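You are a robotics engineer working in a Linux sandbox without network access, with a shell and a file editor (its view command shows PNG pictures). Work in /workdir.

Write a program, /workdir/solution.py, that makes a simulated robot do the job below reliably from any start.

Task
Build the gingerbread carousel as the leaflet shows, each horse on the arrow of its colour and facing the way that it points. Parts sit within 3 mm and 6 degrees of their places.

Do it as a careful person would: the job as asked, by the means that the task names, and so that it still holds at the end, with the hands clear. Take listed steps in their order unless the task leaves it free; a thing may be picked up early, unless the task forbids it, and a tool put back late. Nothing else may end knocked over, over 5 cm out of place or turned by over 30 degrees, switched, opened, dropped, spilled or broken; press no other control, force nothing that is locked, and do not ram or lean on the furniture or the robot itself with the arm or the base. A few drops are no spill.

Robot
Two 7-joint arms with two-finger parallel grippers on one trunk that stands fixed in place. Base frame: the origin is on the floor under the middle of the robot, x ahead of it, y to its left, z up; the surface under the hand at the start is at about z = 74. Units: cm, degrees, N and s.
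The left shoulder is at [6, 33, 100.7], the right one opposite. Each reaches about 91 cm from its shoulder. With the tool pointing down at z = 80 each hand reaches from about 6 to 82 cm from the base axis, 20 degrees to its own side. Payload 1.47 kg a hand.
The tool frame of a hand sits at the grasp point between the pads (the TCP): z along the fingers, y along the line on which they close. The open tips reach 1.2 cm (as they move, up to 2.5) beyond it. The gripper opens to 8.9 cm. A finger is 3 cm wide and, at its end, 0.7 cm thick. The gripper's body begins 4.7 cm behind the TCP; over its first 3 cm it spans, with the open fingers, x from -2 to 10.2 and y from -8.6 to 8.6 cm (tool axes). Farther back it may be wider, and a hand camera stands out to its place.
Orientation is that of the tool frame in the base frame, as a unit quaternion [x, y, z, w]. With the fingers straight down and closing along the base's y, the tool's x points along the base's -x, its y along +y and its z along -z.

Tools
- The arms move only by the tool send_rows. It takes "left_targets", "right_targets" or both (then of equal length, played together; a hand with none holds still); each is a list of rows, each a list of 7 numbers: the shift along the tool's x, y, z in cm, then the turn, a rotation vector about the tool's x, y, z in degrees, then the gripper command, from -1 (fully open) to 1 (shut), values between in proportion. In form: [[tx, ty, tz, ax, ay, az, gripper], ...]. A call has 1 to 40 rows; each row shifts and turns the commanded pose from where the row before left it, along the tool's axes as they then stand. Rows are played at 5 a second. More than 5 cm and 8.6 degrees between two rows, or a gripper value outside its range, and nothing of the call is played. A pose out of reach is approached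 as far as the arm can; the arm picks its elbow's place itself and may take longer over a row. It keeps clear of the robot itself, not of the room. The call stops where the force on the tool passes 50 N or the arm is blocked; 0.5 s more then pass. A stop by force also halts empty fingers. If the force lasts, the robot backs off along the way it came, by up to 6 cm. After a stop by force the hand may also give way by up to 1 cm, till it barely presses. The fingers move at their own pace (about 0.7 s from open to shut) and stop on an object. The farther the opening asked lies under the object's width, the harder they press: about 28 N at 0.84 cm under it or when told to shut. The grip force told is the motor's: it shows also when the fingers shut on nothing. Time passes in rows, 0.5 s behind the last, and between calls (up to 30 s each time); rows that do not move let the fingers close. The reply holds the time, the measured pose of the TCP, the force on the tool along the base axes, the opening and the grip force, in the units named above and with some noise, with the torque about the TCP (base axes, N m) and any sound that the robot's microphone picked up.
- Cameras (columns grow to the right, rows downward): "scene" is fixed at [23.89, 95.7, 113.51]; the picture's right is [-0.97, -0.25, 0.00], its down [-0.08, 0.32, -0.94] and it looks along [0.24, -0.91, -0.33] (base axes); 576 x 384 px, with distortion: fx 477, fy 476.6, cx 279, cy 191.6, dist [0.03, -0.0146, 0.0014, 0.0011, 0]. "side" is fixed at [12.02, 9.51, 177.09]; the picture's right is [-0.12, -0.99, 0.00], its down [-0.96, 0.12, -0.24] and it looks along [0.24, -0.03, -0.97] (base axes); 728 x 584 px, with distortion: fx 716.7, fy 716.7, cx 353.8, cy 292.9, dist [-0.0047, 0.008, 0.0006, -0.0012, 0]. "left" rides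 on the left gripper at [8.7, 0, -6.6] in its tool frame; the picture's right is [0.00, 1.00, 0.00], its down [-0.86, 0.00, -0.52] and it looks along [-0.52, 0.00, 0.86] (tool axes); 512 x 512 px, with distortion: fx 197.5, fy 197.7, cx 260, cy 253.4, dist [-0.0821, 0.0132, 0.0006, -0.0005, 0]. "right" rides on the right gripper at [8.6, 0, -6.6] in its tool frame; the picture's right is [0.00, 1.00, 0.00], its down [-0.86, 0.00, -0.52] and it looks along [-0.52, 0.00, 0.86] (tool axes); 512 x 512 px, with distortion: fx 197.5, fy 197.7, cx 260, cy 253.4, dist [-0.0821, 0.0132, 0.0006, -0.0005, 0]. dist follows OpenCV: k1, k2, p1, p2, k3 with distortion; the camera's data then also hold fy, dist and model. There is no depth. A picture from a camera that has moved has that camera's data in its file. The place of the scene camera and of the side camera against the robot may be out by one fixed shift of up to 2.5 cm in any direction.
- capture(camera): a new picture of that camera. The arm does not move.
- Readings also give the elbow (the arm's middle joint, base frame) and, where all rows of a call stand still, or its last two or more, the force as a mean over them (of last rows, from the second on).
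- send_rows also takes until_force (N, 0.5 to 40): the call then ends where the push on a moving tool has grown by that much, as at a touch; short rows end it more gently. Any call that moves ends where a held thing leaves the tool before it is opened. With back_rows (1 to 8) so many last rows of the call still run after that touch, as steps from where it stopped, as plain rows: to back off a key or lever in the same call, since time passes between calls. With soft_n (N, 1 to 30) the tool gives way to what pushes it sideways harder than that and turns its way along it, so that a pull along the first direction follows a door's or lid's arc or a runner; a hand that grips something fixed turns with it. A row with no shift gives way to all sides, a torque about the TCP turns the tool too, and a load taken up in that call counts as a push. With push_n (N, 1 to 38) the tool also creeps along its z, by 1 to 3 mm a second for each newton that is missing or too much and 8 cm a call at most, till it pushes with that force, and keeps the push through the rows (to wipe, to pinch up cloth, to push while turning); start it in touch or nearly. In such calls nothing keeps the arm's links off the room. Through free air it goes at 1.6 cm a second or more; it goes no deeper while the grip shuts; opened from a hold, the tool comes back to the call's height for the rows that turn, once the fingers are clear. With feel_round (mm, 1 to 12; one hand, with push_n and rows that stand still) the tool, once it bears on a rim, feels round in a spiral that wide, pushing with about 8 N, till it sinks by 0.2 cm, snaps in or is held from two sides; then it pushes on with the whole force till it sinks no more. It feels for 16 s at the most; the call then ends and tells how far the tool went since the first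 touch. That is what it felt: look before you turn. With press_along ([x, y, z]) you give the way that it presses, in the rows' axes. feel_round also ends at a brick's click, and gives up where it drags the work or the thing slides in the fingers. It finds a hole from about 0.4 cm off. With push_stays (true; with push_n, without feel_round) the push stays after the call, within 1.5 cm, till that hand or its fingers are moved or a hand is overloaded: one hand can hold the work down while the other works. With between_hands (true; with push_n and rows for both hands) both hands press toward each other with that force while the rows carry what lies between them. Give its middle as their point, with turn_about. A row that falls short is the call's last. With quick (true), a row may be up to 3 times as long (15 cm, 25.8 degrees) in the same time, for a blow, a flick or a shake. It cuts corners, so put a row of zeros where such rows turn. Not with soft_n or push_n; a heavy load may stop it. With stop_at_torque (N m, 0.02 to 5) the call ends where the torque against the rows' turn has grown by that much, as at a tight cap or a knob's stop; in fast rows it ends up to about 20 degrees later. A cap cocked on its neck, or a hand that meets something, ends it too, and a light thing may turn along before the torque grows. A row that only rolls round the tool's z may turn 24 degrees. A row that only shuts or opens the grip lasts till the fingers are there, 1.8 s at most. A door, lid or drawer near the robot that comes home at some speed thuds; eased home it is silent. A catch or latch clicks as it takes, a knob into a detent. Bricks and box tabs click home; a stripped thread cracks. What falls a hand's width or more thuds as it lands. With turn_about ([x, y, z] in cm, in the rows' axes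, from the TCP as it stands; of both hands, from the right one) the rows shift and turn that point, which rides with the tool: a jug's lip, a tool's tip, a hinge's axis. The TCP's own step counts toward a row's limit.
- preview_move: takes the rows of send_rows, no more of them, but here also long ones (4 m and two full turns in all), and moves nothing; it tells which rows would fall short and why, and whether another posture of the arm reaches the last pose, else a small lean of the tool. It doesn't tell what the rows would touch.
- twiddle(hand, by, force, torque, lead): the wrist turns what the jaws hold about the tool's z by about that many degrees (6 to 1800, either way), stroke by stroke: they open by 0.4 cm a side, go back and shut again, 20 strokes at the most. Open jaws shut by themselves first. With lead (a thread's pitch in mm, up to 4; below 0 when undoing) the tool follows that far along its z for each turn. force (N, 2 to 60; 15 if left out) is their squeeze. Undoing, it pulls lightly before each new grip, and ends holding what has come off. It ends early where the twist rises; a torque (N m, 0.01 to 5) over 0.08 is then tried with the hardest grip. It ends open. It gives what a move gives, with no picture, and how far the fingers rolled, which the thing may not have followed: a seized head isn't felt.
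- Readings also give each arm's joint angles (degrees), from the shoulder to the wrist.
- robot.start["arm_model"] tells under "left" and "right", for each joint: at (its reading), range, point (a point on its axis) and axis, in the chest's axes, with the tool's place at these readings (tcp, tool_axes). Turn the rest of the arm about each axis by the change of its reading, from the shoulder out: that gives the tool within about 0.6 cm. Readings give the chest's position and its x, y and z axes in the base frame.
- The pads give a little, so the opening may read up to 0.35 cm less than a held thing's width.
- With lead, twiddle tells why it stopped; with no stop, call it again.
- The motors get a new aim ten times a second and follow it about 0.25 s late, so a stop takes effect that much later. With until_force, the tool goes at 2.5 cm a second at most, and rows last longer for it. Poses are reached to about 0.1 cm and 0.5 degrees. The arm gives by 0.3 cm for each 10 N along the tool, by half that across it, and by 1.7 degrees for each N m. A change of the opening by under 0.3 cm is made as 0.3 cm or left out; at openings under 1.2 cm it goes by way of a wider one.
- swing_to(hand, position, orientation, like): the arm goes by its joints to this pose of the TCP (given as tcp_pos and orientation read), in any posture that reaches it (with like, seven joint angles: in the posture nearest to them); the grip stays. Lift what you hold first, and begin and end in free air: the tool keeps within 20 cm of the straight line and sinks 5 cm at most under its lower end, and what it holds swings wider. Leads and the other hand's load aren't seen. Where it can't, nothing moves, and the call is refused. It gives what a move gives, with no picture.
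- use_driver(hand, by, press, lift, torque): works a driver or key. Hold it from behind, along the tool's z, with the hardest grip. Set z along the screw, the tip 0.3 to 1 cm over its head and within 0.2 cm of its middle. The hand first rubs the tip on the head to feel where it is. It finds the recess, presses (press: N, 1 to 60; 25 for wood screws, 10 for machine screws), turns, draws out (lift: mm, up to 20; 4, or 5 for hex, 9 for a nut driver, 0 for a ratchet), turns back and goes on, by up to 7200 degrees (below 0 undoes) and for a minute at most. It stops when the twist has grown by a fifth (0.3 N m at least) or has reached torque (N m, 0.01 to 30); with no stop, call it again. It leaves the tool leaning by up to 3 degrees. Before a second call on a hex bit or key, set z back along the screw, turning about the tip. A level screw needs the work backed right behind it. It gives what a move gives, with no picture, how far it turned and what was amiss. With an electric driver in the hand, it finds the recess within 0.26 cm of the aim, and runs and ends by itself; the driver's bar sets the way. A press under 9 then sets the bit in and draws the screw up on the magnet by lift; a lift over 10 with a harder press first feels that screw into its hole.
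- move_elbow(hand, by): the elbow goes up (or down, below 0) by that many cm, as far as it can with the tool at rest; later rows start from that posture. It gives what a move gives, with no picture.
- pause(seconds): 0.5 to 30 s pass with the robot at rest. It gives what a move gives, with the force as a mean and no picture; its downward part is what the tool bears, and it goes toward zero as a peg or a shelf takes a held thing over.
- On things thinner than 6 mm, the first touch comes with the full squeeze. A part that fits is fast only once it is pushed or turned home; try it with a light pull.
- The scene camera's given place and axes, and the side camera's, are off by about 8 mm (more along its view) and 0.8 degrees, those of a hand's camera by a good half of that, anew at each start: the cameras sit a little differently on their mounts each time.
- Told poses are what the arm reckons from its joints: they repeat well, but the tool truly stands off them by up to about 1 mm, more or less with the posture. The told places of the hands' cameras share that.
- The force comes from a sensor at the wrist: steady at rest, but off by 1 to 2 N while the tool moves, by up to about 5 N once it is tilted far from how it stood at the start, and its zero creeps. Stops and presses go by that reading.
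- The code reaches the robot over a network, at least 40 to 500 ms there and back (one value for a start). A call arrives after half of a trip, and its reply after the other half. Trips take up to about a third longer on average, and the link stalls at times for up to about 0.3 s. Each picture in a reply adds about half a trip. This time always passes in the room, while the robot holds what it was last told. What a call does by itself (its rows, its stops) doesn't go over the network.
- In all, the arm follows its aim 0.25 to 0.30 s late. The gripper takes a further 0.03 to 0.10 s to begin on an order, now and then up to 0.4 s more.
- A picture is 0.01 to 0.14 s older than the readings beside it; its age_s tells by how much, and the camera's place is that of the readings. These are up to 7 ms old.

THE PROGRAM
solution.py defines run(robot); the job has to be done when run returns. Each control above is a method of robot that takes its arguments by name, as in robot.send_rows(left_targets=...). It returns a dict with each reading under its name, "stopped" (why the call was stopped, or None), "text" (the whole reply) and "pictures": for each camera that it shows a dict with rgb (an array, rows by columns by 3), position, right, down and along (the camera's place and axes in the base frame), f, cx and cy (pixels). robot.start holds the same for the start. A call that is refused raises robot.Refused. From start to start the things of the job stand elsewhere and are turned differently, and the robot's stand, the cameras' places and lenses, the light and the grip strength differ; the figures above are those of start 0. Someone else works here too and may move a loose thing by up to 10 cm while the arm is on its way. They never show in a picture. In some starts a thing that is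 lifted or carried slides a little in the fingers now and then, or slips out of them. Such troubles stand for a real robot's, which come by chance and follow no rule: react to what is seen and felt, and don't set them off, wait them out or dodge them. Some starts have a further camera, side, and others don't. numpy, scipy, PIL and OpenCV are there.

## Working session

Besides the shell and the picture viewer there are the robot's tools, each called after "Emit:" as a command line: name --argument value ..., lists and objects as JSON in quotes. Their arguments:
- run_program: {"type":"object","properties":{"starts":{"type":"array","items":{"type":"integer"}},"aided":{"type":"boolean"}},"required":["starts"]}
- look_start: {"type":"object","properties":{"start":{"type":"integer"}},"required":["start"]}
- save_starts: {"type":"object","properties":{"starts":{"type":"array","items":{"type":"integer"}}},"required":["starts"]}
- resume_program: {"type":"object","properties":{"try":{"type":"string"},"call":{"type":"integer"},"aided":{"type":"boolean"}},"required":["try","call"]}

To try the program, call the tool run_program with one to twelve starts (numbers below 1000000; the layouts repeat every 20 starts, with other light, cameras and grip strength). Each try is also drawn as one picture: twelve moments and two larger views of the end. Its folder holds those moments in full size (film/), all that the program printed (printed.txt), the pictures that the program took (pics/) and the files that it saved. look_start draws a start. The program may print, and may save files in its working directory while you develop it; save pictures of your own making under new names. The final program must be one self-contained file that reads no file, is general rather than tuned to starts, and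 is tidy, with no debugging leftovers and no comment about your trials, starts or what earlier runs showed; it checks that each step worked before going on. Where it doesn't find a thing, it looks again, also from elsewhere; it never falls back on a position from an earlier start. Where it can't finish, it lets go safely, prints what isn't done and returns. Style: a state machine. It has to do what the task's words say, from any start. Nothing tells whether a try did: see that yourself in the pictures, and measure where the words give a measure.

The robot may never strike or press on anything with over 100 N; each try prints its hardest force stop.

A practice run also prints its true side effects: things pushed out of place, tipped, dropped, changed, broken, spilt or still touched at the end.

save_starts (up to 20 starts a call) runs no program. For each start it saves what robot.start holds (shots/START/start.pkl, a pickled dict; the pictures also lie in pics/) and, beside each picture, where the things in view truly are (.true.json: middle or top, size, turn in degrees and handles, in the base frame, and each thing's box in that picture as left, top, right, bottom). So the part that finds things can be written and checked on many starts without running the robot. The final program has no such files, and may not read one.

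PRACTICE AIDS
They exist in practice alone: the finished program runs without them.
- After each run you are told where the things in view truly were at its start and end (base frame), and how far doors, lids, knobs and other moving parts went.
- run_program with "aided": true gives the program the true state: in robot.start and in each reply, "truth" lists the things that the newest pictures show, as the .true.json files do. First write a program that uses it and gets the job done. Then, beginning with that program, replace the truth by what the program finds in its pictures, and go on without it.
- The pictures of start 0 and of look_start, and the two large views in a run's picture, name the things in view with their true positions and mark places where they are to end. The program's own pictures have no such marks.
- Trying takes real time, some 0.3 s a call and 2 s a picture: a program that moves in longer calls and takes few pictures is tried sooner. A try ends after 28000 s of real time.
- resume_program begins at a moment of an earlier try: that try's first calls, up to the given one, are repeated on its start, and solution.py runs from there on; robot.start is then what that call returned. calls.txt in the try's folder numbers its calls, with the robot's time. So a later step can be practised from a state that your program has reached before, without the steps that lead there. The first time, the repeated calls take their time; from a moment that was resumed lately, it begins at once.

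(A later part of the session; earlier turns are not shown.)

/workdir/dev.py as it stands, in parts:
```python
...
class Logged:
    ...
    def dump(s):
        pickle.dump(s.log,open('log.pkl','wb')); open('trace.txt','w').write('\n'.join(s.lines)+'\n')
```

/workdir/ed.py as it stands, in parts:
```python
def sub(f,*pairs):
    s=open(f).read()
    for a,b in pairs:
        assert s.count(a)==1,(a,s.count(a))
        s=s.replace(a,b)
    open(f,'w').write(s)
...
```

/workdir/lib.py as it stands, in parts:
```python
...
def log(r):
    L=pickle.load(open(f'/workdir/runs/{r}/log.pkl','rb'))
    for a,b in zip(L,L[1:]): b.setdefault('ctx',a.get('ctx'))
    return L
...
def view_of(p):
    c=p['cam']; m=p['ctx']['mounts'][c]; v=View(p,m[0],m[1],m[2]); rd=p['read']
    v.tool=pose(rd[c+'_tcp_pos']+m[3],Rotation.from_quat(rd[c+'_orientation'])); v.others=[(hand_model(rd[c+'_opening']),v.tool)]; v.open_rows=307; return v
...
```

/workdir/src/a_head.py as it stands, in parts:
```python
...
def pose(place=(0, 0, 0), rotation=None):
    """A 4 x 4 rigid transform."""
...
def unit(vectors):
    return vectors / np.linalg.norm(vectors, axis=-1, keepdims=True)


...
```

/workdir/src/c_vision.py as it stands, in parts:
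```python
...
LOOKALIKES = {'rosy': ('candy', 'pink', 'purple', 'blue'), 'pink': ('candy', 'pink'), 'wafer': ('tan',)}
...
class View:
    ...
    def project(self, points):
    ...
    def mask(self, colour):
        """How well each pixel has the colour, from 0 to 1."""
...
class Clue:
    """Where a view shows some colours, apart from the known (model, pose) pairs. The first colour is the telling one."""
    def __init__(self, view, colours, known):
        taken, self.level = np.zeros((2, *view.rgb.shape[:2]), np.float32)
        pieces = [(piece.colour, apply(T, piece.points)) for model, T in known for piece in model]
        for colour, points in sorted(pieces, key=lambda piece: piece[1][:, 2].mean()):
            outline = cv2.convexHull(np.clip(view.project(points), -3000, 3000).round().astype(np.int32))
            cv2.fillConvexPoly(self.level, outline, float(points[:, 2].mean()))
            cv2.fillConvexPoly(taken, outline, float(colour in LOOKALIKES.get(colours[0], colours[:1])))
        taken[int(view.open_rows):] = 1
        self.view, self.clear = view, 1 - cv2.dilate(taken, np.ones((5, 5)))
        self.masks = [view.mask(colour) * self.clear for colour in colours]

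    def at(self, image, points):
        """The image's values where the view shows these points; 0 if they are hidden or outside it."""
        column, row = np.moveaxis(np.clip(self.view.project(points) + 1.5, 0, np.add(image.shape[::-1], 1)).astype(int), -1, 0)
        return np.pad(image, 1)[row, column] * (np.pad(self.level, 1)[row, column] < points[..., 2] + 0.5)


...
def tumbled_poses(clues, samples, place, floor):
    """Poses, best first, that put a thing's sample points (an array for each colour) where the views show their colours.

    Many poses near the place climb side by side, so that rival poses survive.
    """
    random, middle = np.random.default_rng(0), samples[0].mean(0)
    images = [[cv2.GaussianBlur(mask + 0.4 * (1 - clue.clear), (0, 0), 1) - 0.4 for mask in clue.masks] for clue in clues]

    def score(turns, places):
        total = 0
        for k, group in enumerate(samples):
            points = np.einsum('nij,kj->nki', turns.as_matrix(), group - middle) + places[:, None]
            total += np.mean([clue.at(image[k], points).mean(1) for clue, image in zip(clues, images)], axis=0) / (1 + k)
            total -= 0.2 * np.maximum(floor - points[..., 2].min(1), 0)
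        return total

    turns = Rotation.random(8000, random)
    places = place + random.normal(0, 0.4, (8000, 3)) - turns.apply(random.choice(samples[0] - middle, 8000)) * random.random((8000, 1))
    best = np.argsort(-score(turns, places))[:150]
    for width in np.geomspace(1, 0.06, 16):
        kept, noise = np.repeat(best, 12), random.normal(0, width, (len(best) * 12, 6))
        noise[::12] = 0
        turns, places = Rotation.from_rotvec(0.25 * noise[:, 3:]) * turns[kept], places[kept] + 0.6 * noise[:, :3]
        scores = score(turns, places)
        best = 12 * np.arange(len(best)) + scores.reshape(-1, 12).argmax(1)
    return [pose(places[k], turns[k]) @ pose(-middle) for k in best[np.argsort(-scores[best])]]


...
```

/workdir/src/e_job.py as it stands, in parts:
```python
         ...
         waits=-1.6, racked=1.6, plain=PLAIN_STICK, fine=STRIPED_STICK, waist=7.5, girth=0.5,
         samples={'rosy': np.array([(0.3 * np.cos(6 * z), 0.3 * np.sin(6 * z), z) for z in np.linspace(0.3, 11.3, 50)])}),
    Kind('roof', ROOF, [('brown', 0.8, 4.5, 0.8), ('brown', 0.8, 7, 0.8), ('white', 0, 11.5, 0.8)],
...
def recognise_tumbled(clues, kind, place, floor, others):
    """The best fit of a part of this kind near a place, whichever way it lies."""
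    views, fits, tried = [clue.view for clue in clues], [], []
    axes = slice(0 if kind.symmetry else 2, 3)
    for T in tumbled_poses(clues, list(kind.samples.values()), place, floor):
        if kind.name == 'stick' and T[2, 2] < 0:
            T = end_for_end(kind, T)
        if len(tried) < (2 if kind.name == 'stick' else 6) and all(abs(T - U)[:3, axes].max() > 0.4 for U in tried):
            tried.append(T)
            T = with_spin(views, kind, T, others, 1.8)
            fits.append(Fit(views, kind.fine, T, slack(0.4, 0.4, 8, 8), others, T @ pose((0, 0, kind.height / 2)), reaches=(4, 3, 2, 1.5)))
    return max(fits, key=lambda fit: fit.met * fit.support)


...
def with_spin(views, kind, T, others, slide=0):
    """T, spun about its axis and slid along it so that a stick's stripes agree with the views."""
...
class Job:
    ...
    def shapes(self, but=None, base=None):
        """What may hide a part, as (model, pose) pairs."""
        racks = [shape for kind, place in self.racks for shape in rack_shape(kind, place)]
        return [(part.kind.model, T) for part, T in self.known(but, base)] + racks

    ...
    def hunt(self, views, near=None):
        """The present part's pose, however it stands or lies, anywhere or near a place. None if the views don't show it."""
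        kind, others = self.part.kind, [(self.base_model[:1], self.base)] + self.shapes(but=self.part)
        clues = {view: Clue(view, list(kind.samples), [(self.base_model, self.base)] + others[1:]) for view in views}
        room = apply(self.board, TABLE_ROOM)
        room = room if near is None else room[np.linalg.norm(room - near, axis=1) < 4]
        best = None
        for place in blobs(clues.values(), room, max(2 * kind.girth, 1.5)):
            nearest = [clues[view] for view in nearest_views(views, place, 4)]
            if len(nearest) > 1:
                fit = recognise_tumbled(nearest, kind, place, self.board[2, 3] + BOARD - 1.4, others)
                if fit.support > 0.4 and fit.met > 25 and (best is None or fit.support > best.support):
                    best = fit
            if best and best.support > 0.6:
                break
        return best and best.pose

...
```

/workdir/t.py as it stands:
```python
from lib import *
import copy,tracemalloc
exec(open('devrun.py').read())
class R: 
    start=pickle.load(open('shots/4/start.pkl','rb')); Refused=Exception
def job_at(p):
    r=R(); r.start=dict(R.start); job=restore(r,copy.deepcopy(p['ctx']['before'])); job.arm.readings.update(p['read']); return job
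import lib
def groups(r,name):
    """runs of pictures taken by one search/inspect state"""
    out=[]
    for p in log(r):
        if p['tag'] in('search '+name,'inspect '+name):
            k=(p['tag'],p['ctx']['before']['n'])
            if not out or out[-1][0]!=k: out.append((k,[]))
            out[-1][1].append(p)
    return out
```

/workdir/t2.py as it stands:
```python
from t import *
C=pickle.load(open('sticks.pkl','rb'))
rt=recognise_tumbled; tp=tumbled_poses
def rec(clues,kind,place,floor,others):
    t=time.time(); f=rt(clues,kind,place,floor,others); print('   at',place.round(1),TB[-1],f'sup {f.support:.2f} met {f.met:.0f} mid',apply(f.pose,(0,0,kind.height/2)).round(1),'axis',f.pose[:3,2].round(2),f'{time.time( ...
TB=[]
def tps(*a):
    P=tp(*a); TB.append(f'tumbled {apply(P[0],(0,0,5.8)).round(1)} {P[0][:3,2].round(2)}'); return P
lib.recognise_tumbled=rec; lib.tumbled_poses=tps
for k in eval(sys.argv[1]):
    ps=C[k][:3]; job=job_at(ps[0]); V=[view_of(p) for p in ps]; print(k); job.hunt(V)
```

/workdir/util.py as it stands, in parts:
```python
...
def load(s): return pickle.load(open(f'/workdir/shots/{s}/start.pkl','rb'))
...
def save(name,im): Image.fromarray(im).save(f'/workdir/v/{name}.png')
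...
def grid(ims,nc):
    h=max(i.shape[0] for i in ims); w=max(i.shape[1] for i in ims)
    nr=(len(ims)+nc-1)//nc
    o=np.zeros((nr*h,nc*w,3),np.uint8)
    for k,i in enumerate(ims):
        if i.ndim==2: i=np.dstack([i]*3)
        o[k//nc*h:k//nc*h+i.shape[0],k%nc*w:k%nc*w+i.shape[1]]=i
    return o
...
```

```bash
cd /workdir && python - <<'E'
from ed import *
sub('src/c_vision.py',("""        self.masks = [view.mask(colour) * self.clear for colour in colours]
""","""        self.masks = [view.mask(colour) * self.clear for colour in colours]
        if colours[0] == 'rosy':        # a stick's stripes are run together, and thin fringes dropped
            self.masks[0] = np.tanh(4 * cv2.GaussianBlur(cv2.medianBlur(self.masks[0], 3), (0, 0), 3.5))
"""))
sub('src/e_job.py',("np.array([(0.3 * np.cos(6 * z), 0.3 * np.sin(6 * z), z) for z in np.linspace(0.3, 11.3, 50)])","np.linspace((0, 0, 0.3), (0, 0, 11.3), 30)"))
E
(python t2.py "[(42,272),(43,218),(43,224),(44,371),(46,284),(45,331),(45,415),(45,453),(45,480),(48,254),(48,269)]" > a.txt 2>&1 &  python t2.py "[(51,250),(52,228),(52,261),(53,337),(50,564),(49,448),(48,299),(50,470),(50,476),(50,503),(46,256)]" > b.txt 2>&1; wait); cat a.txt b.txt
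```

```text
(42, 272)
   at [42.3 -3.3 76.5] tumbled [40.2  0.6 75.9] [ 0.42 -0.91  0.05] sup 0.50 met 260 mid [40.   1.4 76. ] axis [ 0.42 -0.91  0.  ] 12.0s
   at [38.2  4.7 75.9] tumbled [40.1  0.7 76. ] [ 0.41 -0.91  0.07] sup 0.51 met 274 mid [40.3  0.7 76. ] axis [-0.42  0.91 -0.  ] 14.3s
   at [40.3  0.7 76.5] tumbled [40.1  0.8 76. ] [ 0.41 -0.9   0.12] sup 0.52 met 276 mid [40.3  0.8 76. ] axis [-0.42  0.91 -0.  ] 12.6s
   at [26.8  1.6 83.1] tumbled [23.7 -3.8 80.8] [ 0.63 -0.14  0.76] sup 0.06 met 15 mid [24.  -3.7 81.1] axis [ 0.63 -0.14  0.76] 10.5s
   at [35.2  3.1 90.9] tumbled [34.2  2.2 94.9] [-0.22 -0.12  0.97] sup 0.13 met 111 mid [35.4  0.4 94.3] axis [ 0.05 -0.59  0.81] 13.6s
(43, 218)
   at [35.  -1.2 76.4] tumbled [39.7 -1.2 76.8] [-0.99  0.02 -0.16] sup 0.78 met 409 mid [40.  -1.2 77. ] axis [ 0.98 -0.01  0.2 ] 13.0s
(43, 224)
   at [44.  -1.2 78.2] tumbled [42.3 -1.6 78.5] [-0.51  0.3  -0.81] sup 0.28 met 148 mid [42.7 -1.8 79.3] axis [ 0.51 -0.22  0.83] 14.5s
   at [40.5 -0.7 75.8] tumbled [42.3 -1.6 78.5] [-0.5   0.29 -0.81] sup 0.30 met 161 mid [43.  -1.9 79.7] axis [ 0.53 -0.21  0.82] 12.9s
   at [37.  -1.2 76.4] tumbled [36.7 -2.4 81.5] [ 0.23  0.18 -0.96] sup 0.30 met 191 mid [42.5 -1.4 77.9] axis [ 0.76 -0.19  0.63] 15.8s
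(44, 371)
   at [ 53.8 -10.7  85.4] tumbled [ 53.6 -10.9  81.2] [ 0.   -0.04 -1.  ] sup 0.60 met 246 mid [ 53.6 -11.   82.9] axis [ 0. -0.  1.] 13.1s
   at [50.7  8.3 80.6] tumbled [51.8  8.  81.5] [ 0.46 -0.42  0.78] sup 0.29 met 19 mid [51.3  9.1 79.9] axis [-0.13 -0.49  0.86] 13.6s
   at [55.2  4.8 87.8] tumbled [53.1  6.9 83.6] [ 0.46 -0.41  0.78] sup 0.19 met 21 mid [53.6  5.  82.8] axis [0.1  0.15 0.98] 13.9s
   at [57.3 -1.2 93.2] tumbled [54.7 -1.5 96.7] [ 0.65  0.17 -0.75] sup 0.11 met 95 mid [55.4 -2.4 98.5] axis [-0.3   0.7   0.65] 17.7s
   at [59.3 -6.2 90.8] tumbled [60.3 -6.1 95.5] [0.46 0.37 0.81] sup 0.13 met 71 mid [59.5 -6.7 96.7] axis [0.   0.03 1.  ] 16.5s
(46, 284)
   at [31.5 -6.6 82.5] tumbled [31.6 -6.8 81.2] [-0.    0.01  1.  ] sup 0.74 met 357 mid [31.6 -6.9 81.3] axis [-0.  0.  1.] 5.8s
(45, 331)
   at [ 36.8 -15.6  85.5] tumbled [ 36.6 -15.7  83.3] [ 0.02 -0.03 -1.  ] sup 0.74 met 364 mid [ 36.7 -15.7  83.6] axis [-0. -0.  1.] 13.8s
(45, 415)
   at [42.  14.9 81.3] tumbled [42.2 15.  82.7] [ 0.01 -0.03 -1.  ] sup 0.82 met 380 mid [42.2 15.  82.7] axis [ 0. -0.  1.] 7.5s
(45, 453)
   at [38.5 18.4 78.3] tumbled [37.5 19.3 77.6] [ 0.72 -0.62  0.3 ] sup 0.79 met 609 mid [37.6 19.2 77.7] axis [ 0.71 -0.64  0.3 ] 14.3s
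(45, 480)
   at [45.  27.4 75.9] tumbled [42.1 25.8 75.9] [-0.86 -0.51 -0.  ] sup 0.75 met 588 mid [41.9 25.6 76. ] axis [-0.86 -0.51 -0.  ] 15.2s
(48, 254)
   at [ 31.5 -27.6  86.6] tumbled [ 31.9 -28.2  88.5] [-0.11  0.27 -0.96] sup 0.31 met 117 mid [ 31.6 -27.9  87. ] axis [ 0.1  -0.23  0.97] 13.8s
   at [36.8 -1.7 78.2] tumbled [37.4  4.8 78. ] [-0.05  0.92 -0.38] sup 0.31 met 20 mid [37.6  2.7 78.9] axis [0.14 0.09 0.99] 8.8s
   at [45.3 -4.7 78.8] tumbled [42.3 -4.4 78.8] [ 0.42  0.41 -0.81] sup 0.26 met 35 mid [43.7 -4.1 77.7] axis [-0.84 -0.11  0.53] 10.5s
   at [32.7 -9.6 90.2] tumbled [33.8 -3.2 91.5] [0.35 0.88 0.33] sup 0.34 met 39 mid [33.8 -2.9 91.8] axis [0.3  0.89 0.35] 10.0s
   at [ 20.6 -22.5  81.2] tumbled [ 20.7 -22.4  84.1] [0.37 0.22 0.9 ] sup 0.18 met 91 mid [ 20.2 -18.4  82.4] axis [0.22 0.82 0.53] 10.7s
(48, 269)
   at [ 31.5 -27.6  87.2] tumbled [ 33.1 -25.7  90.3] [0.37 0.44 0.82] sup 0.19 met 77 mid [ 32.7 -26.4  89.1] axis [0.37 0.45 0.82] 12.4s
   at [ 33.  -31.1  89. ] tumbled [ 32.4 -30.   90.4] [ 0.21 -0.53  0.82] sup 0.51 met 381 mid [ 31.5 -27.8  86.6] axis [ 0.01 -0.    1.  ] 10.2s
(51, 250)
   at [37.2 -6.3 85.5] tumbled [35.6 -5.8 89.6] [-0.4   0.11  0.91] sup 0.20 met 92 mid [36.3 -6.1 87.7] axis [-0.37  0.13  0.92] 11.4s
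   at [19.7 -2.7 77.1] tumbled [17.2  0.5 74.2] [-0.01 -1.    0.03] sup 0.25 met 91 mid [16.6  3.  73.9] axis [ 0.   -1.    0.01] 10.5s
   at [34.2 -5.8 92.1] tumbled [32.4 -5.  96.4] [ 0.42 -0.11 -0.9 ] sup 0.09 met 79 mid [39.9 -3.3 99.2] axis [ 0.76 -0.64  0.12] 11.4s
   at [19.7  1.8 77.7] tumbled [17.2 -0.5 74.1] [ 0.03  1.   -0.01] sup 0.27 met 97 mid [16.7  0.9 74. ] axis [ 0.01 -1.    0.01] 10.7s
   at [ 19.7 -11.7  77.1] tumbled [ 20.6 -10.4  77.7] [-0.58 -0.48 -0.65] sup 0.24 met 25 mid [ 19.7 -10.9  77. ] axis [0.6  0.51 0.62] 5.9s
(52, 228)
   at [56.9 15.  74.6] tumbled [56.5 12.8 74.6] [ 0.16  0.99 -0.04] sup 0.70 met 292 mid [56.5 12.6 74.5] axis [ 0.13  0.99 -0.  ] 10.7s
(52, 261)
   at [55.9  9.  75.8] tumbled [56.7 12.5 75.4] [0.18 0.98 0.01] sup 0.75 met 590 mid [56.5 12.4 74.6] axis [0.14 0.99 0.  ] 16.5s
(53, 337)
   at [55.9 -4.2 74.7] tumbled [56.8  0.2 74.6] [-0.19 -0.98 -0.02] sup 0.73 met 344 mid [56.7 -0.1 74.5] axis [-0.18 -0.98 -0.  ] 14.7s
(50, 564)
   at [ 42.1 -22.   84.3] tumbled [ 42.1 -22.3  81.5] [-0.01  0.04  1.  ] sup 0.55 met 203 mid [ 42.1 -22.3  81.6] axis [0. 0. 1.] 10.9s
   at [29.  -9.7 86.7] tumbled [ 31.4 -14.1  89.7] [ 0.46 -0.64  0.62] sup 0.18 met 42 mid [ 29.2 -11.6  86.7] axis [ 0.57 -0.13  0.81] 8.5s
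   at [ 29.5 -12.7  87.9] tumbled [29.  -9.7 87.1] [0.57 0.17 0.8 ] sup 0.13 met 44 mid [27.8 -9.9 84.8] axis [0.57 0.17 0.8 ] 12.2s
   at [ 26.  -11.2  83.7] tumbled [ 30.  -12.9  88. ] [ 0.51 -0.56  0.66] sup 0.23 met 59 mid [ 30.2 -11.6  88.1] axis [ 0.58 -0.11  0.81] 8.6s
   at [40.  -3.6 92.7] tumbled [40.  -3.3 92.5] [-0.55  0.63 -0.54] sup 0.18 met 29 mid [40.3 -3.4 93. ] axis [ 0.68 -0.23  0.7 ] 8.7s
(49, 448)
   at [ 30.5 -38.3  86.7] tumbled [ 29.9 -36.   91.6] [ 0.06 -0.47 -0.88] sup 0.14 met 54 mid [ 29.8 -35.7  92.1] axis [-0.05  0.49  0.87] 13.1s
(48, 299)
   at [31.3 -6.6 85.4] tumbled [31.3 -6.7 81.9] [-0.04 -0.01 -1.  ] sup 0.63 met 312 mid [31.2 -6.8 82.5] axis [ 0. -0.  1.] 14.7s
(50, 470)
   at [ 24.7 -32.2  76.5] tumbled [ 28.  -30.7  76. ] [-0.92 -0.37 -0.12] sup 0.68 met 339 mid [ 27.8 -30.8  75.9] axis [-0.93 -0.38 -0.01] 14.3s
(50, 476)
   at [ 24.7 -32.2  75.9] tumbled [ 27.2 -31.1  76.1] [0.92 0.3  0.27] sup 0.78 met 646 mid [ 28.  -30.7  76. ] axis [-0.93 -0.38 -0.  ] 16.2s
(50, 503)
   at [40.2 18.9 76.5] tumbled [35.3 19.  76.2] [ 1.   -0.01 -0.1 ] sup 0.68 met 636 mid [35.  18.9 75.9] axis [1.   0.01 0.  ] 13.6s
(46, 256)
   at [ 37.  -13.6  86.7] tumbled [ 37.  -13.8  83.1] [0.02 0.03 1.  ] sup 0.64 met 264 mid [ 36.9 -13.7  83.6] axis [-0.01 -0.    1.  ] 11.9s
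```

```bash
cd /workdir && python - <<'E'
from ed import *
sub('src/c_vision.py',("""            total += np.mean([clue.at(image[k], points).mean(1) for clue, image in zip(clues, images)], axis=0) / (1 + k)
""","""            votes = np.sort([clue.at(image[k], points).mean(1) for clue, image in zip(clues, images)], axis=0)
            total += np.average(votes, 0, [1] * (len(votes) - 1) + [0.25]) / (1 + k)
"""),("""    Many poses near the place climb side by side, so that rival poses survive.
""","""    Many poses near the place climb side by side, so that rival poses survive. The view that agrees best counts least.
"""))
sub('src/e_job.py',("T = with_spin(views, kind, T, others, 1.8)","T = with_spin(views, kind, T, others, 0.45)"),
("""            if best and best.support > 0.6:""","""            if best and (best.support > 0.6 or best.met > 200):"""))
E
(python t2.py "[(42,272),(43,218),(43,224),(44,371),(46,284),(45,331),(45,415),(48,254),(48,269)]" > a.txt 2>&1 &  python t2.py "[(51,250),(52,228),(50,564),(49,448),(48,299),(50,476),(46,256)]" > b.txt 2>&1; wait); cat a.txt b.txt
```

```text
(42, 272)
   at [42.3 -3.3 76.5] tumbled [40.2  0.7 75.9] [ 0.4  -0.91  0.07] sup 0.52 met 282 mid [40.3  0.8 76. ] axis [-0.42  0.91  0.  ] 10.1s
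(43, 218)
   at [35.  -1.2 76.4] tumbled [39.8 -1.2 76.8] [-0.99  0.05 -0.1 ] sup 0.77 met 407 mid [40.  -1.2 77. ] axis [ 0.98 -0.01  0.2 ] 12.1s
(43, 224)
   at [44.  -1.2 78.2] tumbled [42.4 -1.6 78.8] [ 0.51 -0.29  0.81] sup 0.58 met 454 mid [40.2 -1.1 76.6] axis [ 0.95 -0.04  0.31] 8.4s
(44, 371)
   at [ 53.8 -10.7  85.4] tumbled [ 53.6 -10.9  81.4] [-0.02 -0.01 -1.  ] sup 0.65 met 234 mid [ 53.6 -11.   81.5] axis [ 0. -0.  1.] 7.0s
(46, 284)
   at [31.5 -6.6 82.5] tumbled [31.6 -6.8 81.1] [ 0.01 -0.    1.  ] sup 0.74 met 356 mid [31.6 -6.9 81.3] axis [-0.  0.  1.] 3.9s
(45, 331)
   at [ 36.8 -15.6  85.5] tumbled [ 36.7 -15.7  83. ] [-0.03 -0.    1.  ] sup 0.75 met 336 mid [ 36.7 -15.7  82.9] axis [-0. -0.  1.] 9.0s
(45, 415)
   at [42.  14.9 81.3] tumbled [42.2 15.  82.8] [ 0.01 -0.03 -1.  ] sup 0.82 met 380 mid [42.2 15.  82.7] axis [ 0. -0.  1.] 5.9s
(48, 254)
   at [ 31.5 -27.6  86.6] tumbled [ 31.8 -28.2  87.7] [-0.1   0.2  -0.97] sup 0.31 met 118 mid [ 31.7 -28.3  87.3] axis [ 0.09 -0.2   0.98] 9.3s
   at [36.8 -1.7 78.2] tumbled [37.4  4.7 78. ] [-0.04  0.93 -0.37] sup 0.24 met 34 mid [38.4  1.8 83.8] axis [ 0.17 -0.19  0.97] 6.4s
   at [45.3 -4.7 78.8] tumbled [42.1 -4.4 78.9] [-0.35 -0.45  0.82] sup 0.23 met 25 mid [44.3 -4.  77.3] axis [-0.82 -0.14  0.56] 6.3s
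   at [32.7 -9.6 90.2] tumbled [31.  -4.9 88.6] [-0.63  0.39 -0.67] sup 0.36 met 40 mid [33.6 -2.9 91.6] axis [0.29 0.89 0.35] 6.2s
   at [ 20.6 -22.5  81.2] tumbled [ 20.6 -22.4  83.8] [0.37 0.22 0.9 ] sup 0.12 met 71 mid [ 21.6 -16.7  85.6] axis [0.1  0.97 0.24] 6.5s
(48, 269)
   at [ 31.5 -27.6  87.2] tumbled [ 31.4 -27.5  83.1] [ 0.05 -0.02  1.  ] sup 0.77 met 355 mid [ 31.4 -27.8  82.6] axis [-0. -0.  1.] 7.4s
(51, 250)
   at [37.2 -6.3 85.5] tumbled [37.4 -6.3 82. ] [-0.09  0.02  1.  ] sup 0.54 met 213 mid [37.3 -6.4 82. ] axis [-0. -0.  1.] 4.1s
(52, 228)
   at [56.9 15.  74.6] tumbled [56.6 12.7 74.3] [ 0.16  0.99 -0.03] sup 0.72 met 304 mid [56.5 12.6 74.5] axis [0.13 0.99 0.  ] 13.5s
(50, 564)
   at [ 42.1 -22.   84.3] tumbled [ 42.1 -22.3  81.1] [-0.01  0.02  1.  ] sup 0.60 met 229 mid [ 42.1 -22.3  81.3] axis [ 0. -0.  1.] 7.4s
(49, 448)
   at [ 30.5 -38.3  86.7] tumbled [ 29.8 -35.   93.2] [ 0.09 -0.46 -0.89] sup 0.11 met 42 mid [ 28.6 -38.   82.6] axis [ 0.44 -0.08  0.89] 8.2s
(48, 299)
   at [31.3 -6.6 85.4] tumbled [31.2 -6.6 81.9] [ 0.06 -0.05  1.  ] sup 0.64 met 326 mid [31.2 -6.8 82.5] axis [ 0. -0.  1.] 8.6s
(50, 476)
   at [ 24.7 -32.2  75.9] tumbled [ 27.9 -30.9  76.2] [0.93 0.34 0.11] sup 0.74 met 593 mid [ 27.5 -30.9  76. ] axis [0.93 0.38 0.  ] 13.5s
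(46, 256)
   at [ 37.  -13.6  86.7] tumbled [ 37.  -13.8  82.8] [-0.01 -0.02 -1.  ] sup 0.63 met 260 mid [ 36.9 -13.7  83.5] axis [-0.01 -0.    1.  ] 10.3s
```

```bash
cd /workdir && cat > t3.py <<'E'
from t import *
cases={}
for s in (42,43,44,45,46,48,49,50,51,52,53):
    out=[]
    for p in log(f'033_start{s}'):
        if p['tag'].startswith(('search','inspect')) and 'stick' not in p['tag']:
            k=(p['tag'],p['ctx']['before']['n'])
            if not out or out[-1][0]!=k: out.append((k,[]))
            out[-1][1].append(p)
    for k,ps in out:
        cases[s,k[1]]=[{a:b for a,b in p.items() if a!='fits'} for p in ps[:3]]; print((s,k[1]),k[0][:14],len(ps),end='; ')
pickle.dump(cases,open('others.pkl','wb'))
E
python t3.py; sed -i "s/C=pickle.load(open('sticks.pkl','rb'))/C=pickle.load(open(sys.argv[2] if len(sys.argv)>2 else 'sticks.pkl','rb'))/" t2.py
```

```text
(42, 99) search pink ho 3; (42, 106) inspect pink h 3; (43, 148) search green h 3; (43, 155) inspect green  3; (44, 120) search blue ho 3; (44, 127) inspect blue h 3; (44, 146) search blue ho 15; (44, 195) search green h 3; (44, 202) inspect green  3; (44, 218) search green h 3; (44, 225) inspect green  3; (45, 120) search blue ho 3; (45, 127) inspect blue h 3; (45, 144) search blue ho 11; (45, 169) inspect blue h 3; (45, 180) search blue ho 15; (45, 229) search green h 3; (45, 236) inspect green  3; (45, 252) search green h 3; (45, 259) inspect green  3; (45, 730) search gumdrop 3; (45, 738) inspect gumdro 3; (45, 851) search cone 3; (45, 858) inspect cone 3; (46, 80) search purple  3; (46, 87) inspect purple 3; (48, 82) search purple  3; (48, 88) inspect purple 3; (49, 97) search pink ho 3; (49, 104) inspect pink h 3; (49, 133) inspect pink h 3; (49, 165) search pink ho 3; (49, 171) inspect pink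 h 3; (49, 200) inspect pink h 3; (49, 233) search pink ho 3; (49, 239) inspect pink h 3; (49, 267) inspect pink h 3; (49, 279) search pink ho 3; (49, 286) inspect pink h 3; (50, 126) search blue ho 3; (50, 133) inspect blue h 3; (50, 164) search blue ho 3; (50, 170) inspect blue h 3; (50, 199) inspect blue h 3; (50, 230) inspect blue h 3; (50, 262) search blue ho 7; (50, 277) inspect blue h 3; (50, 306) inspect blue h 3; (50, 338) search blue ho 3; (50, 344) inspect blue h 3; (51, 118) search blue ho 3; (51, 124) inspect blue h 3; (52, 158) search green h 3; (52, 164) inspect green  3; (53, 78) search purple  3; (53, 85) inspect purple 3; 
```

```bash
cd /workdir && sed -i 's/f.pose\[:3,2\].round(2),f/f.pose[:3,2].round(2),f.pose[:3,1].round(1),f/; s/TB\[-1\],//' t2.py; (python t2.py "[(42,99),(43,148),(44,120),(44,127),(44,146),(44,195),(45,120),(45,127),(45,144),(45,730),(45,738),(45,851),(45,858)]" others.pkl > a.txt 2>&1 &  python t2.py "[(46,80),(48,82),(49,97),(49,104),(49,267),(49,279),(49,286),(50,126),(50,262),(51,118),(52,158),(53,78)]" others.pkl > b.txt 2>&1; wait); cat a.txt b.txt
cat > t3.py <<'E'
from t import *
C=pickle.load(open('others.pkl','rb')); ims=[]
for k in [(44,127),(44,146),(45,127),(45,144),(49,267)]:
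    ims+=[cv2.resize(view_of(p).rgb.clip(0,255).astype(np.uint8)[40:320,96:416],None,fx=1.3,fy=1.3) for p in C[k]]
save('a',grid(ims,3))
E
python t3.py
```

```text
(42, 99)
   at [46.3 -1.3 80.1] sup 0.78 met 195 mid [46.5 -1.2 78.5] axis [-0.  0.  1.] [ 0.8 -0.6  0. ] 5.9s
(43, 148)
   at [ 46.5 -12.2  81.8] sup 0.72 met 200 mid [ 46.3 -12.5  80.1] axis [0. 0. 1.] [-0.2  1.  -0. ] 5.3s
(44, 120)
   at [ 56.8 -12.7  80. ] sup 0.78 met 256 mid [ 56.8 -13.4  79.5] axis [-0.    0.5   0.86] [-0.   0.9 -0.5] 6.3s
(44, 127)
   at [ 56.8 -12.7  80.6] sup 0.75 met 364 mid [ 56.8 -13.5  79.5] axis [-0.    0.51  0.86] [-0.   0.9 -0.5] 5.2s
(44, 146)
(44, 195)
   at [ 56.9 -35.7  80. ] sup 0.81 met 173 mid [ 56.9 -35.6  79. ] axis [0.01 0.01 1.  ] [-0.  1. -0.] 6.5s
(45, 120)
   at [49.4  0.4 78.9] sup 0.72 met 272 mid [49.6 -0.4 77.9] axis [0.07 0.75 0.66] [-0.1  0.7 -0.7] 8.7s
(45, 127)
   at [49.4  0.4 78.9] sup 0.77 met 399 mid [49.6 -0.4 77.9] axis [0.06 0.75 0.66] [-0.1  0.7 -0.7] 9.6s
(45, 144)
   at [49.4 -2.6 91.5] sup 0.23 met 142 mid [48.9 -3.3 92.2] axis [ 0.73  0.04 -0.68] [-0.7  0.3 -0.7] 10.9s
(45, 730)
   at [31.4  5.5 76.5] sup 1.00 met 105 mid [31.6  5.5 76.6] axis [-0.03 -0.02  1.  ] [-1.  -0.3 -0. ] 4.9s
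(45, 738)
   at [31.4  5.5 76.5] sup 0.96 met 174 mid [31.6  5.5 76.6] axis [-0.03  0.01  1.  ] [-1.   0.2 -0. ] 6.1s
(45, 851)
   at [33.1 36.5 75.9] sup 0.95 met 245 mid [32.8 36.5 78.3] axis [-0.09 -0.01  1.  ] [-0.9 -0.4 -0.1] 5.9s
(45, 858)
   at [33.6 36.4 78.9] sup 1.00 met 381 mid [33.  36.5 78.3] axis [ 0. -0.  1.] [ 1. -0. -0.] 7.6s
(46, 80)
   at [ 51.6 -20.   80.1] sup 0.74 met 158 mid [ 51.5 -20.1  79. ] axis [-0.01 -0.01  1.  ] [-0.  1.  0.] 10.3s
(48, 82)
   at [ 45.6 -22.7  81.2] sup 0.72 met 201 mid [ 45.7 -22.5  80.2] axis [0.01 0.   1.  ] [-0.3  1.  -0. ] 7.6s
(49, 97)
   at [ 39.9 -14.3  76.5] sup 0.79 met 337 mid [ 39.6 -13.4  75.8] axis [-0.14 -0.99  0.03] [ 0.1 -0.  -1. ] 5.2s
(49, 104)
   at [ 39.9 -14.3  76.5] sup 0.71 met 468 mid [ 39.6 -13.4  75.9] axis [-0.15 -0.99  0.02] [ 0. -0. -1.] 9.2s
(49, 267)
(49, 279)
   at [45.8 16.8 77.1] sup 0.79 met 339 mid [46.5 16.9 75.8] axis [-1.    0.   -0.01] [ 0. -0. -1.] 10.5s
(49, 286)
(50, 126)
   at [ 50.1 -17.5  78.3] sup 0.52 met 236 mid [ 50.6 -16.4  78.1] axis [ 0.01 -0.99 -0.15] [-0.1 -0.2  1. ] 7.0s
(50, 262)
   at [30.6 36.8 77.1] sup 0.88 met 369 mid [30.5 37.7 75.8] axis [ 0.4  -0.92  0.01] [-0.  0.  1.] 6.1s
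(51, 118)
   at [44.7  0.1 79.5] sup 0.77 met 203 mid [44.8  0.3 78.5] axis [0.   0.01 1.  ] [-0.1  1.  -0. ] 7.8s
(52, 158)
   at [ 47.5 -13.5  81.2] sup 0.76 met 213 mid [ 47.7 -13.4  80.2] axis [0.01 0.   1.  ] [-0.4  0.9 -0. ] 6.1s
(53, 78)
   at [44.4 -0.8 79.5] sup 0.73 met 162 mid [44.4 -0.5 78.5] axis [-0. -0.  1.] [-1. -0. -0.] 5.4s
```

View /workdir/v/a.png

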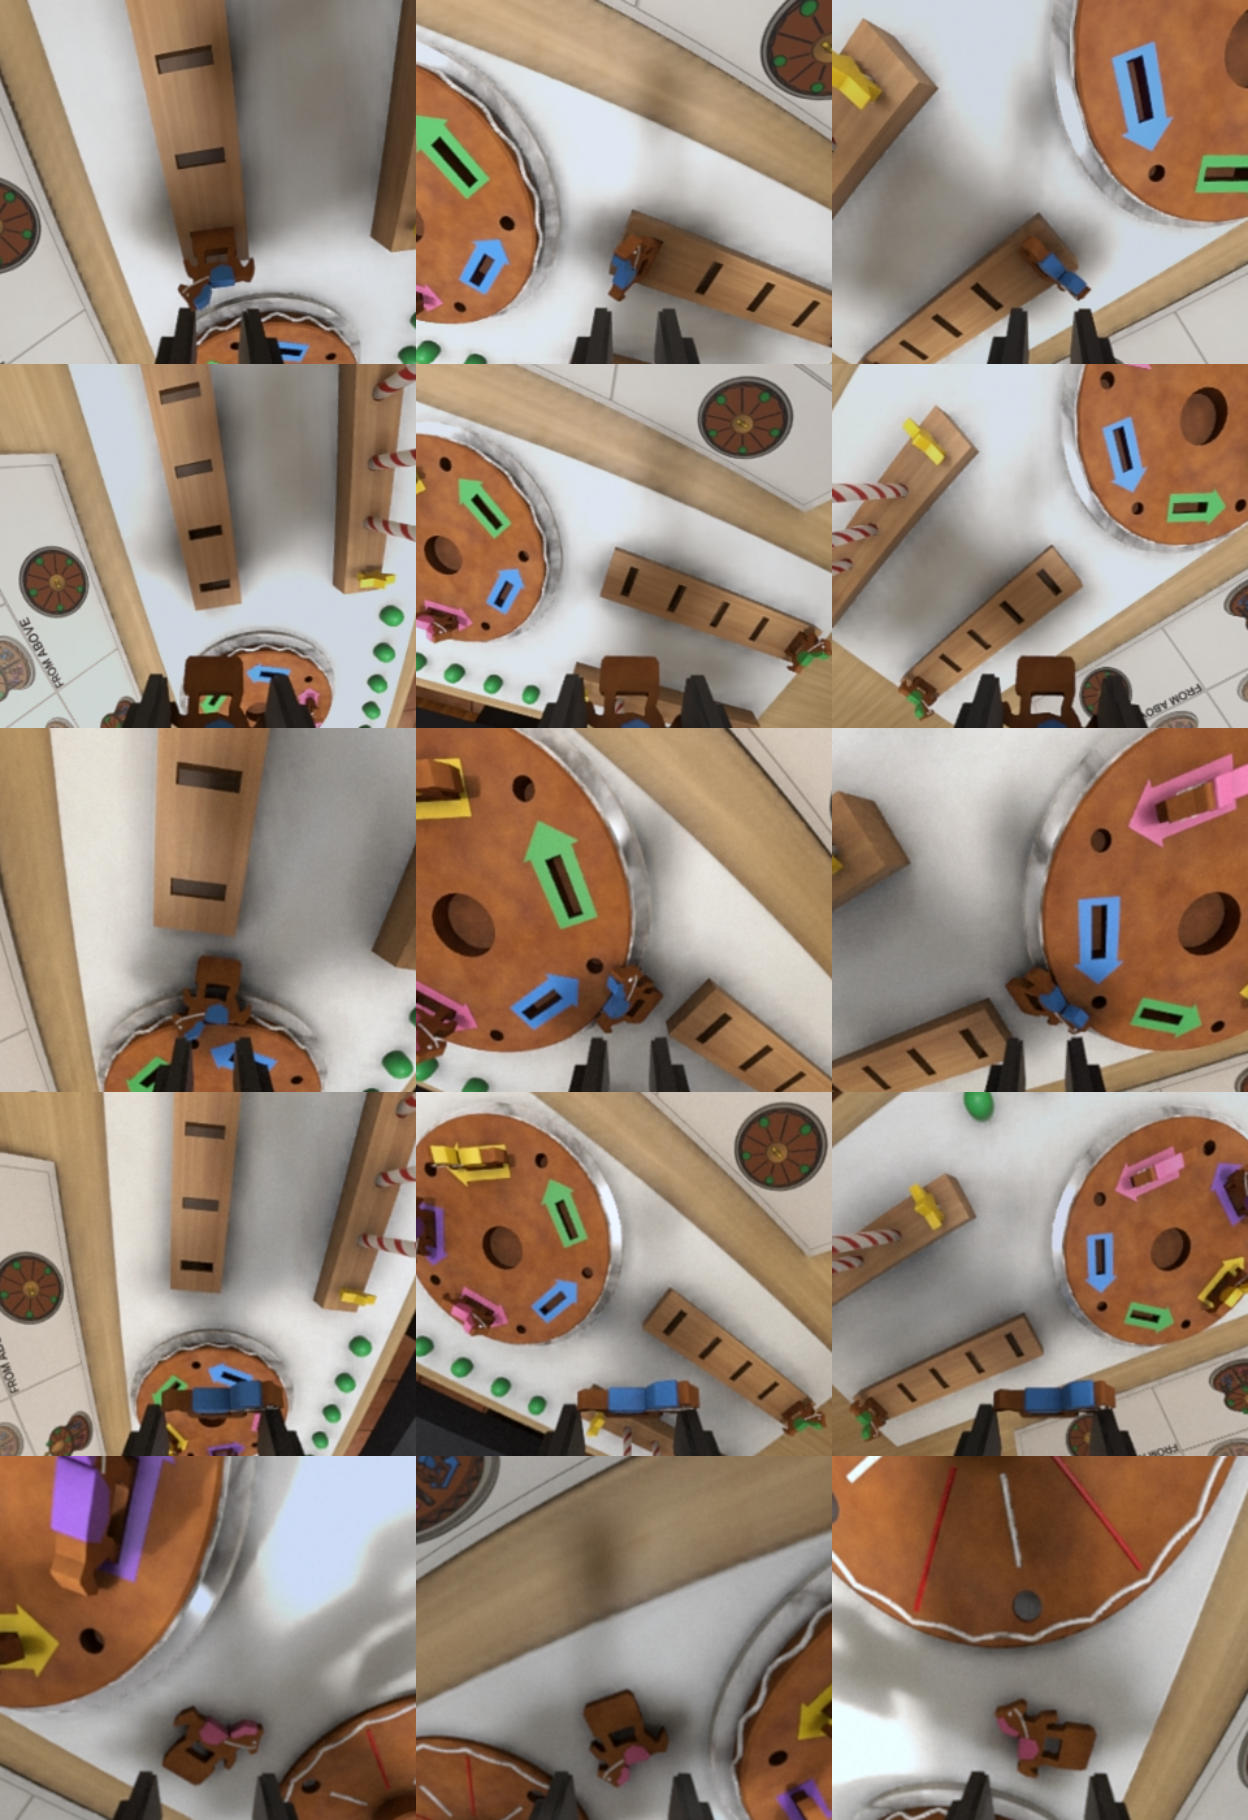

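```bash
cd /workdir && cat > t3.py <<'E'
from t import *
C=pickle.load(open('others.pkl','rb')); ims=[]
for k in [(49,267),(49,286)]:
    job=job_at(C[k][0]); V=[view_of(p) for p in C[k]]
    for v in V:
        c=Clue(v,['pink','brown'],[(job.base_model,job.base)]+job.shapes(but=job.part))
        uv=v.project(np.array([45.8,16.9,76.2])); x,y=uv.astype(int)
        hsv=cv2.cvtColor(cv2.GaussianBlur(v.rgb,(0,0),0.6)/255,cv2.COLOR_RGB2HSV); print(uv,hsv[y,x],v.mask('pink')[y,x],c.clear[y,x],c.level[y,x])
        ims.append((255*np.dstack([v.mask('pink'),c.level/120,1-c.clear])).astype(np.uint8)[:330])
save('a',grid(ims,3))
E
python t3.py
```

```text
[260.846 255.789] [341.911   0.528   0.463] 1.0 1.0 85.75352
[260.897 268.046] [342.299   0.535   0.439] 1.0 1.0 81.25103
[247.929 261.647] [341.13    0.557   0.502] 1.0 1.0 0.0
[261.809 258.755] [342.752   0.526   0.46 ] 1.0 1.0 84.782684
[260.713 271.832] [341.781   0.529   0.457] 1.0 1.0 81.25103
[247.168 264.186] [341.958   0.549   0.488] 1.0 1.0 0.0
```

View /workdir/v/a.png

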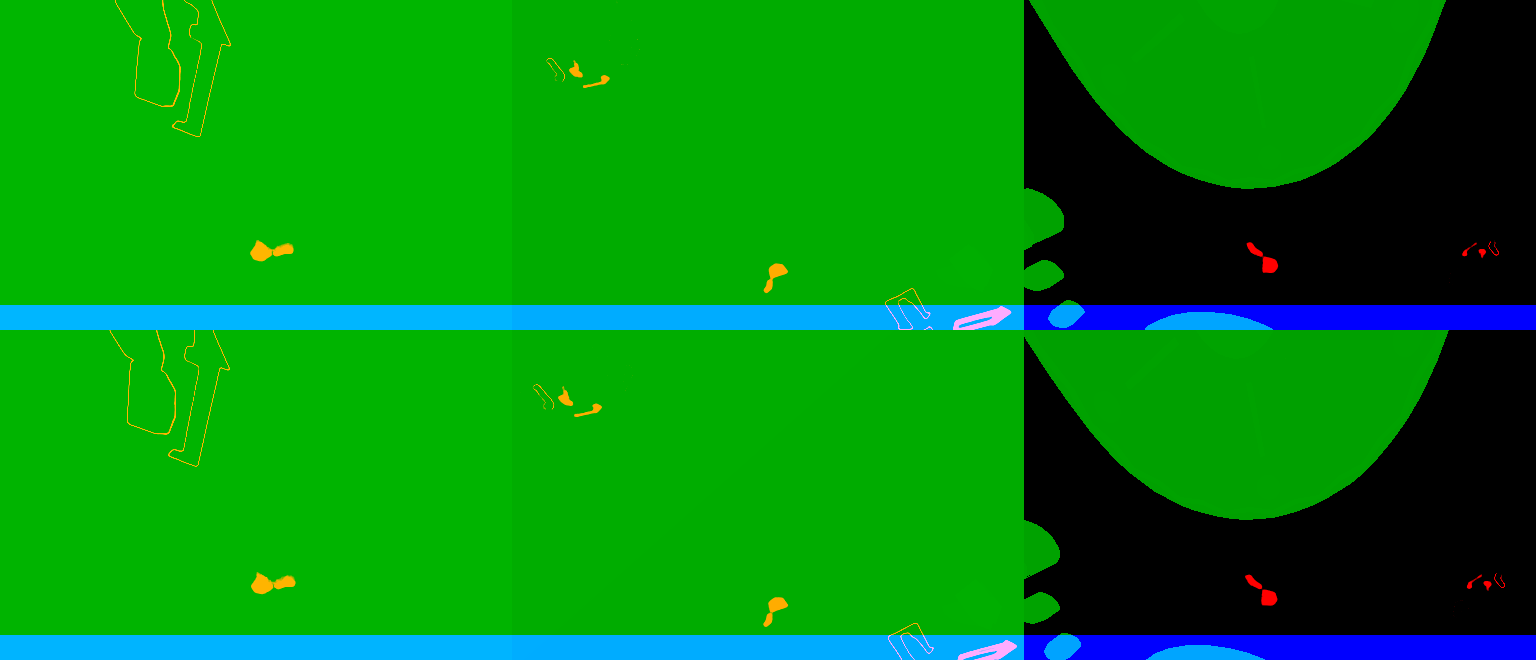

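```bash
cd /workdir && python - <<'E'
from ed import *
sub('src/c_vision.py',("""            outline = cv2.convexHull(np.clip(view.project(points), -3000, 3000).round().astype(np.int32))
            cv2.fillConvexPoly(self.level, outline, float(points[:, 2].mean()))
            cv2.fillConvexPoly(taken, outline, float(colour in LOOKALIKES.get(colours[0], colours[:1])))
""","""            ahead = points[unit(points - view.eye) @ view.pose[:3, 2] > 0.2]
            if len(ahead):
                outline = cv2.convexHull(view.project(ahead).round().astype(np.int32))
                cv2.fillConvexPoly(self.level, outline, float(points[:, 2].mean()))
                cv2.fillConvexPoly(taken, outline, float(colour in LOOKALIKES.get(colours[0], colours[:1])))
"""))
E
(python t2.py "[(49,267),(49,286),(45,127),(45,858)]" others.pkl > a.txt 2>&1 &  python t2.py "[(43,224),(48,254),(49,448),(48,299),(46,256)]" > b.txt 2>&1; wait); cat a.txt b.txt; grep -n "waist\|edge_jaws\|girth" src/e_job.py | cut -c1-170
```

```text
(49, 267)
   at [45.8 16.8 76.5] sup 0.79 met 557 mid [46.5 17.  75.9] axis [-1.    0.    0.01] [-0.  0. -1.] 6.7s
(49, 286)
   at [45.8 16.8 76.5] sup 0.79 met 563 mid [46.6 17.  75.9] axis [-1.   -0.    0.01] [-0.  0. -1.] 10.0s
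(45, 127)
   at [49.4  0.4 78.3] sup 0.77 met 399 mid [49.6 -0.4 77.9] axis [0.07 0.75 0.66] [-0.1  0.7 -0.7] 5.6s
(45, 858)
   at [33.1 36.5 76.5] sup 1.00 met 380 mid [33.  36.5 78.3] axis [ 0. -0.  1.] [ 1.   0.1 -0. ] 5.9s
(43, 224)
   at [35.  -1.2 76.4] sup 0.85 met 677 mid [40.  -1.2 77. ] axis [ 0.98 -0.01  0.2 ] [-0.2 -0.3  0.9] 12.8s
(48, 254)
   at [ 31.5 -27.6  86.6] sup 0.31 met 118 mid [ 31.7 -28.3  87.3] axis [ 0.09 -0.2   0.98] [-0.7  0.7  0.2] 7.6s
   at [36.8 -1.7 78.2] sup 0.24 met 34 mid [38.4  1.8 83.8] axis [ 0.17 -0.19  0.97] [ 0.8  0.6 -0. ] 8.3s
   at [45.3 -4.7 78.8] sup 0.23 met 25 mid [44.3 -4.  77.3] axis [-0.82 -0.14  0.56] [ 0.5 -0.7  0.5] 6.3s
   at [32.7 -9.6 90.2] sup 0.36 met 40 mid [33.6 -2.9 91.6] axis [0.29 0.89 0.35] [-0.5 -0.2  0.8] 7.2s
   at [ 20.6 -22.5  81.2] sup 0.12 met 71 mid [ 21.6 -16.7  85.6] axis [0.1  0.97 0.24] [ 0.6  0.1 -0.8] 7.7s
(49, 448)
   at [ 30.5 -38.3  86.1] sup 0.16 met 102 mid [ 29.9 -36.6  94.7] axis [-0.01 -0.18  0.98] [-0.6  0.8  0.1] 8.7s
(48, 299)
   at [31.3 -6.6 85.4] sup 0.64 met 326 mid [31.2 -6.8 82.5] axis [ 0. -0.  1.] [ 1.  0. -0.] 7.7s
(46, 256)
   at [ 37.  -13.6  86.7] sup 0.63 met 260 mid [ 36.9 -13.7  83.5] axis [-0.01 -0.    1.  ] [ 0.2 -1.  -0. ] 7.1s
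18:    waist = 0.9         # the height at which it is gripped when it has fallen over
19:    girth = 0.4         # half its thickness there
20:    edge_jaws = None    # the grip across its edges, if it is flat
33:        self.flat = self.edge_jaws is not None
47:                waits=-2.4, racked=1.2, symmetry=360, edge_jaws=Jaws(4.4, 3.05, 2.7, 0.085, 2))
52:         8.8, Jaws(5.0, 3.6, 3.5, 0.085, 2), 1.8, plain=PLAIN_COLUMN, waist=5.2, girth=1.8, rights=10),
55:         waits=-1.6, racked=1.6, plain=PLAIN_STICK, fine=STRIPED_STICK, waist=7.5, girth=0.5,
58:         3.3, Jaws(5.4, 4.02, 3.95, 0.18, 2.8), 7.8, sinks=2.0, floor=0.85, symmetry=72, soft=True, plain=PLAIN_ROOF, girth=8),
60:         2.75, Jaws(3.5, 2.24, 2.08, 0.085, 1.6), 0.55, host='stick', sinks=1.2, floor=0.1, sway=0, girth=1.1, rights=35),
62:         2.5, Jaws(6.5, 5.22, 4.95, 0.085, 2), 2.05, host='roof', floor=0.15, sway=18, waist=1.2, girth=2.3, rights=35),
65:         waist=4.1, rights=None, edge_jaws=Jaws(4.6, 3.3, 2.7, 0.085, 2)))}
215:        for place in blobs(clues.values(), room, max(2 * kind.girth, 1.5)):
474:        self.grasp[1, 3] -= apply(self.grasp, (0, 0, part.kind.waist))[1]
697:        tilt, jaws = np.degrees(np.arctan2(ahead @ T[:3, 2], T[2, 2])), kind.edge_jaws if by_edges else kind.jaws
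698:        corner = apply(T, (0, 0, kind.waist)) - (0, 0, min(kind.girth - 0.12, 1.1))
777:        height = self.free_height() + max(0, kind.waist - 2)
```

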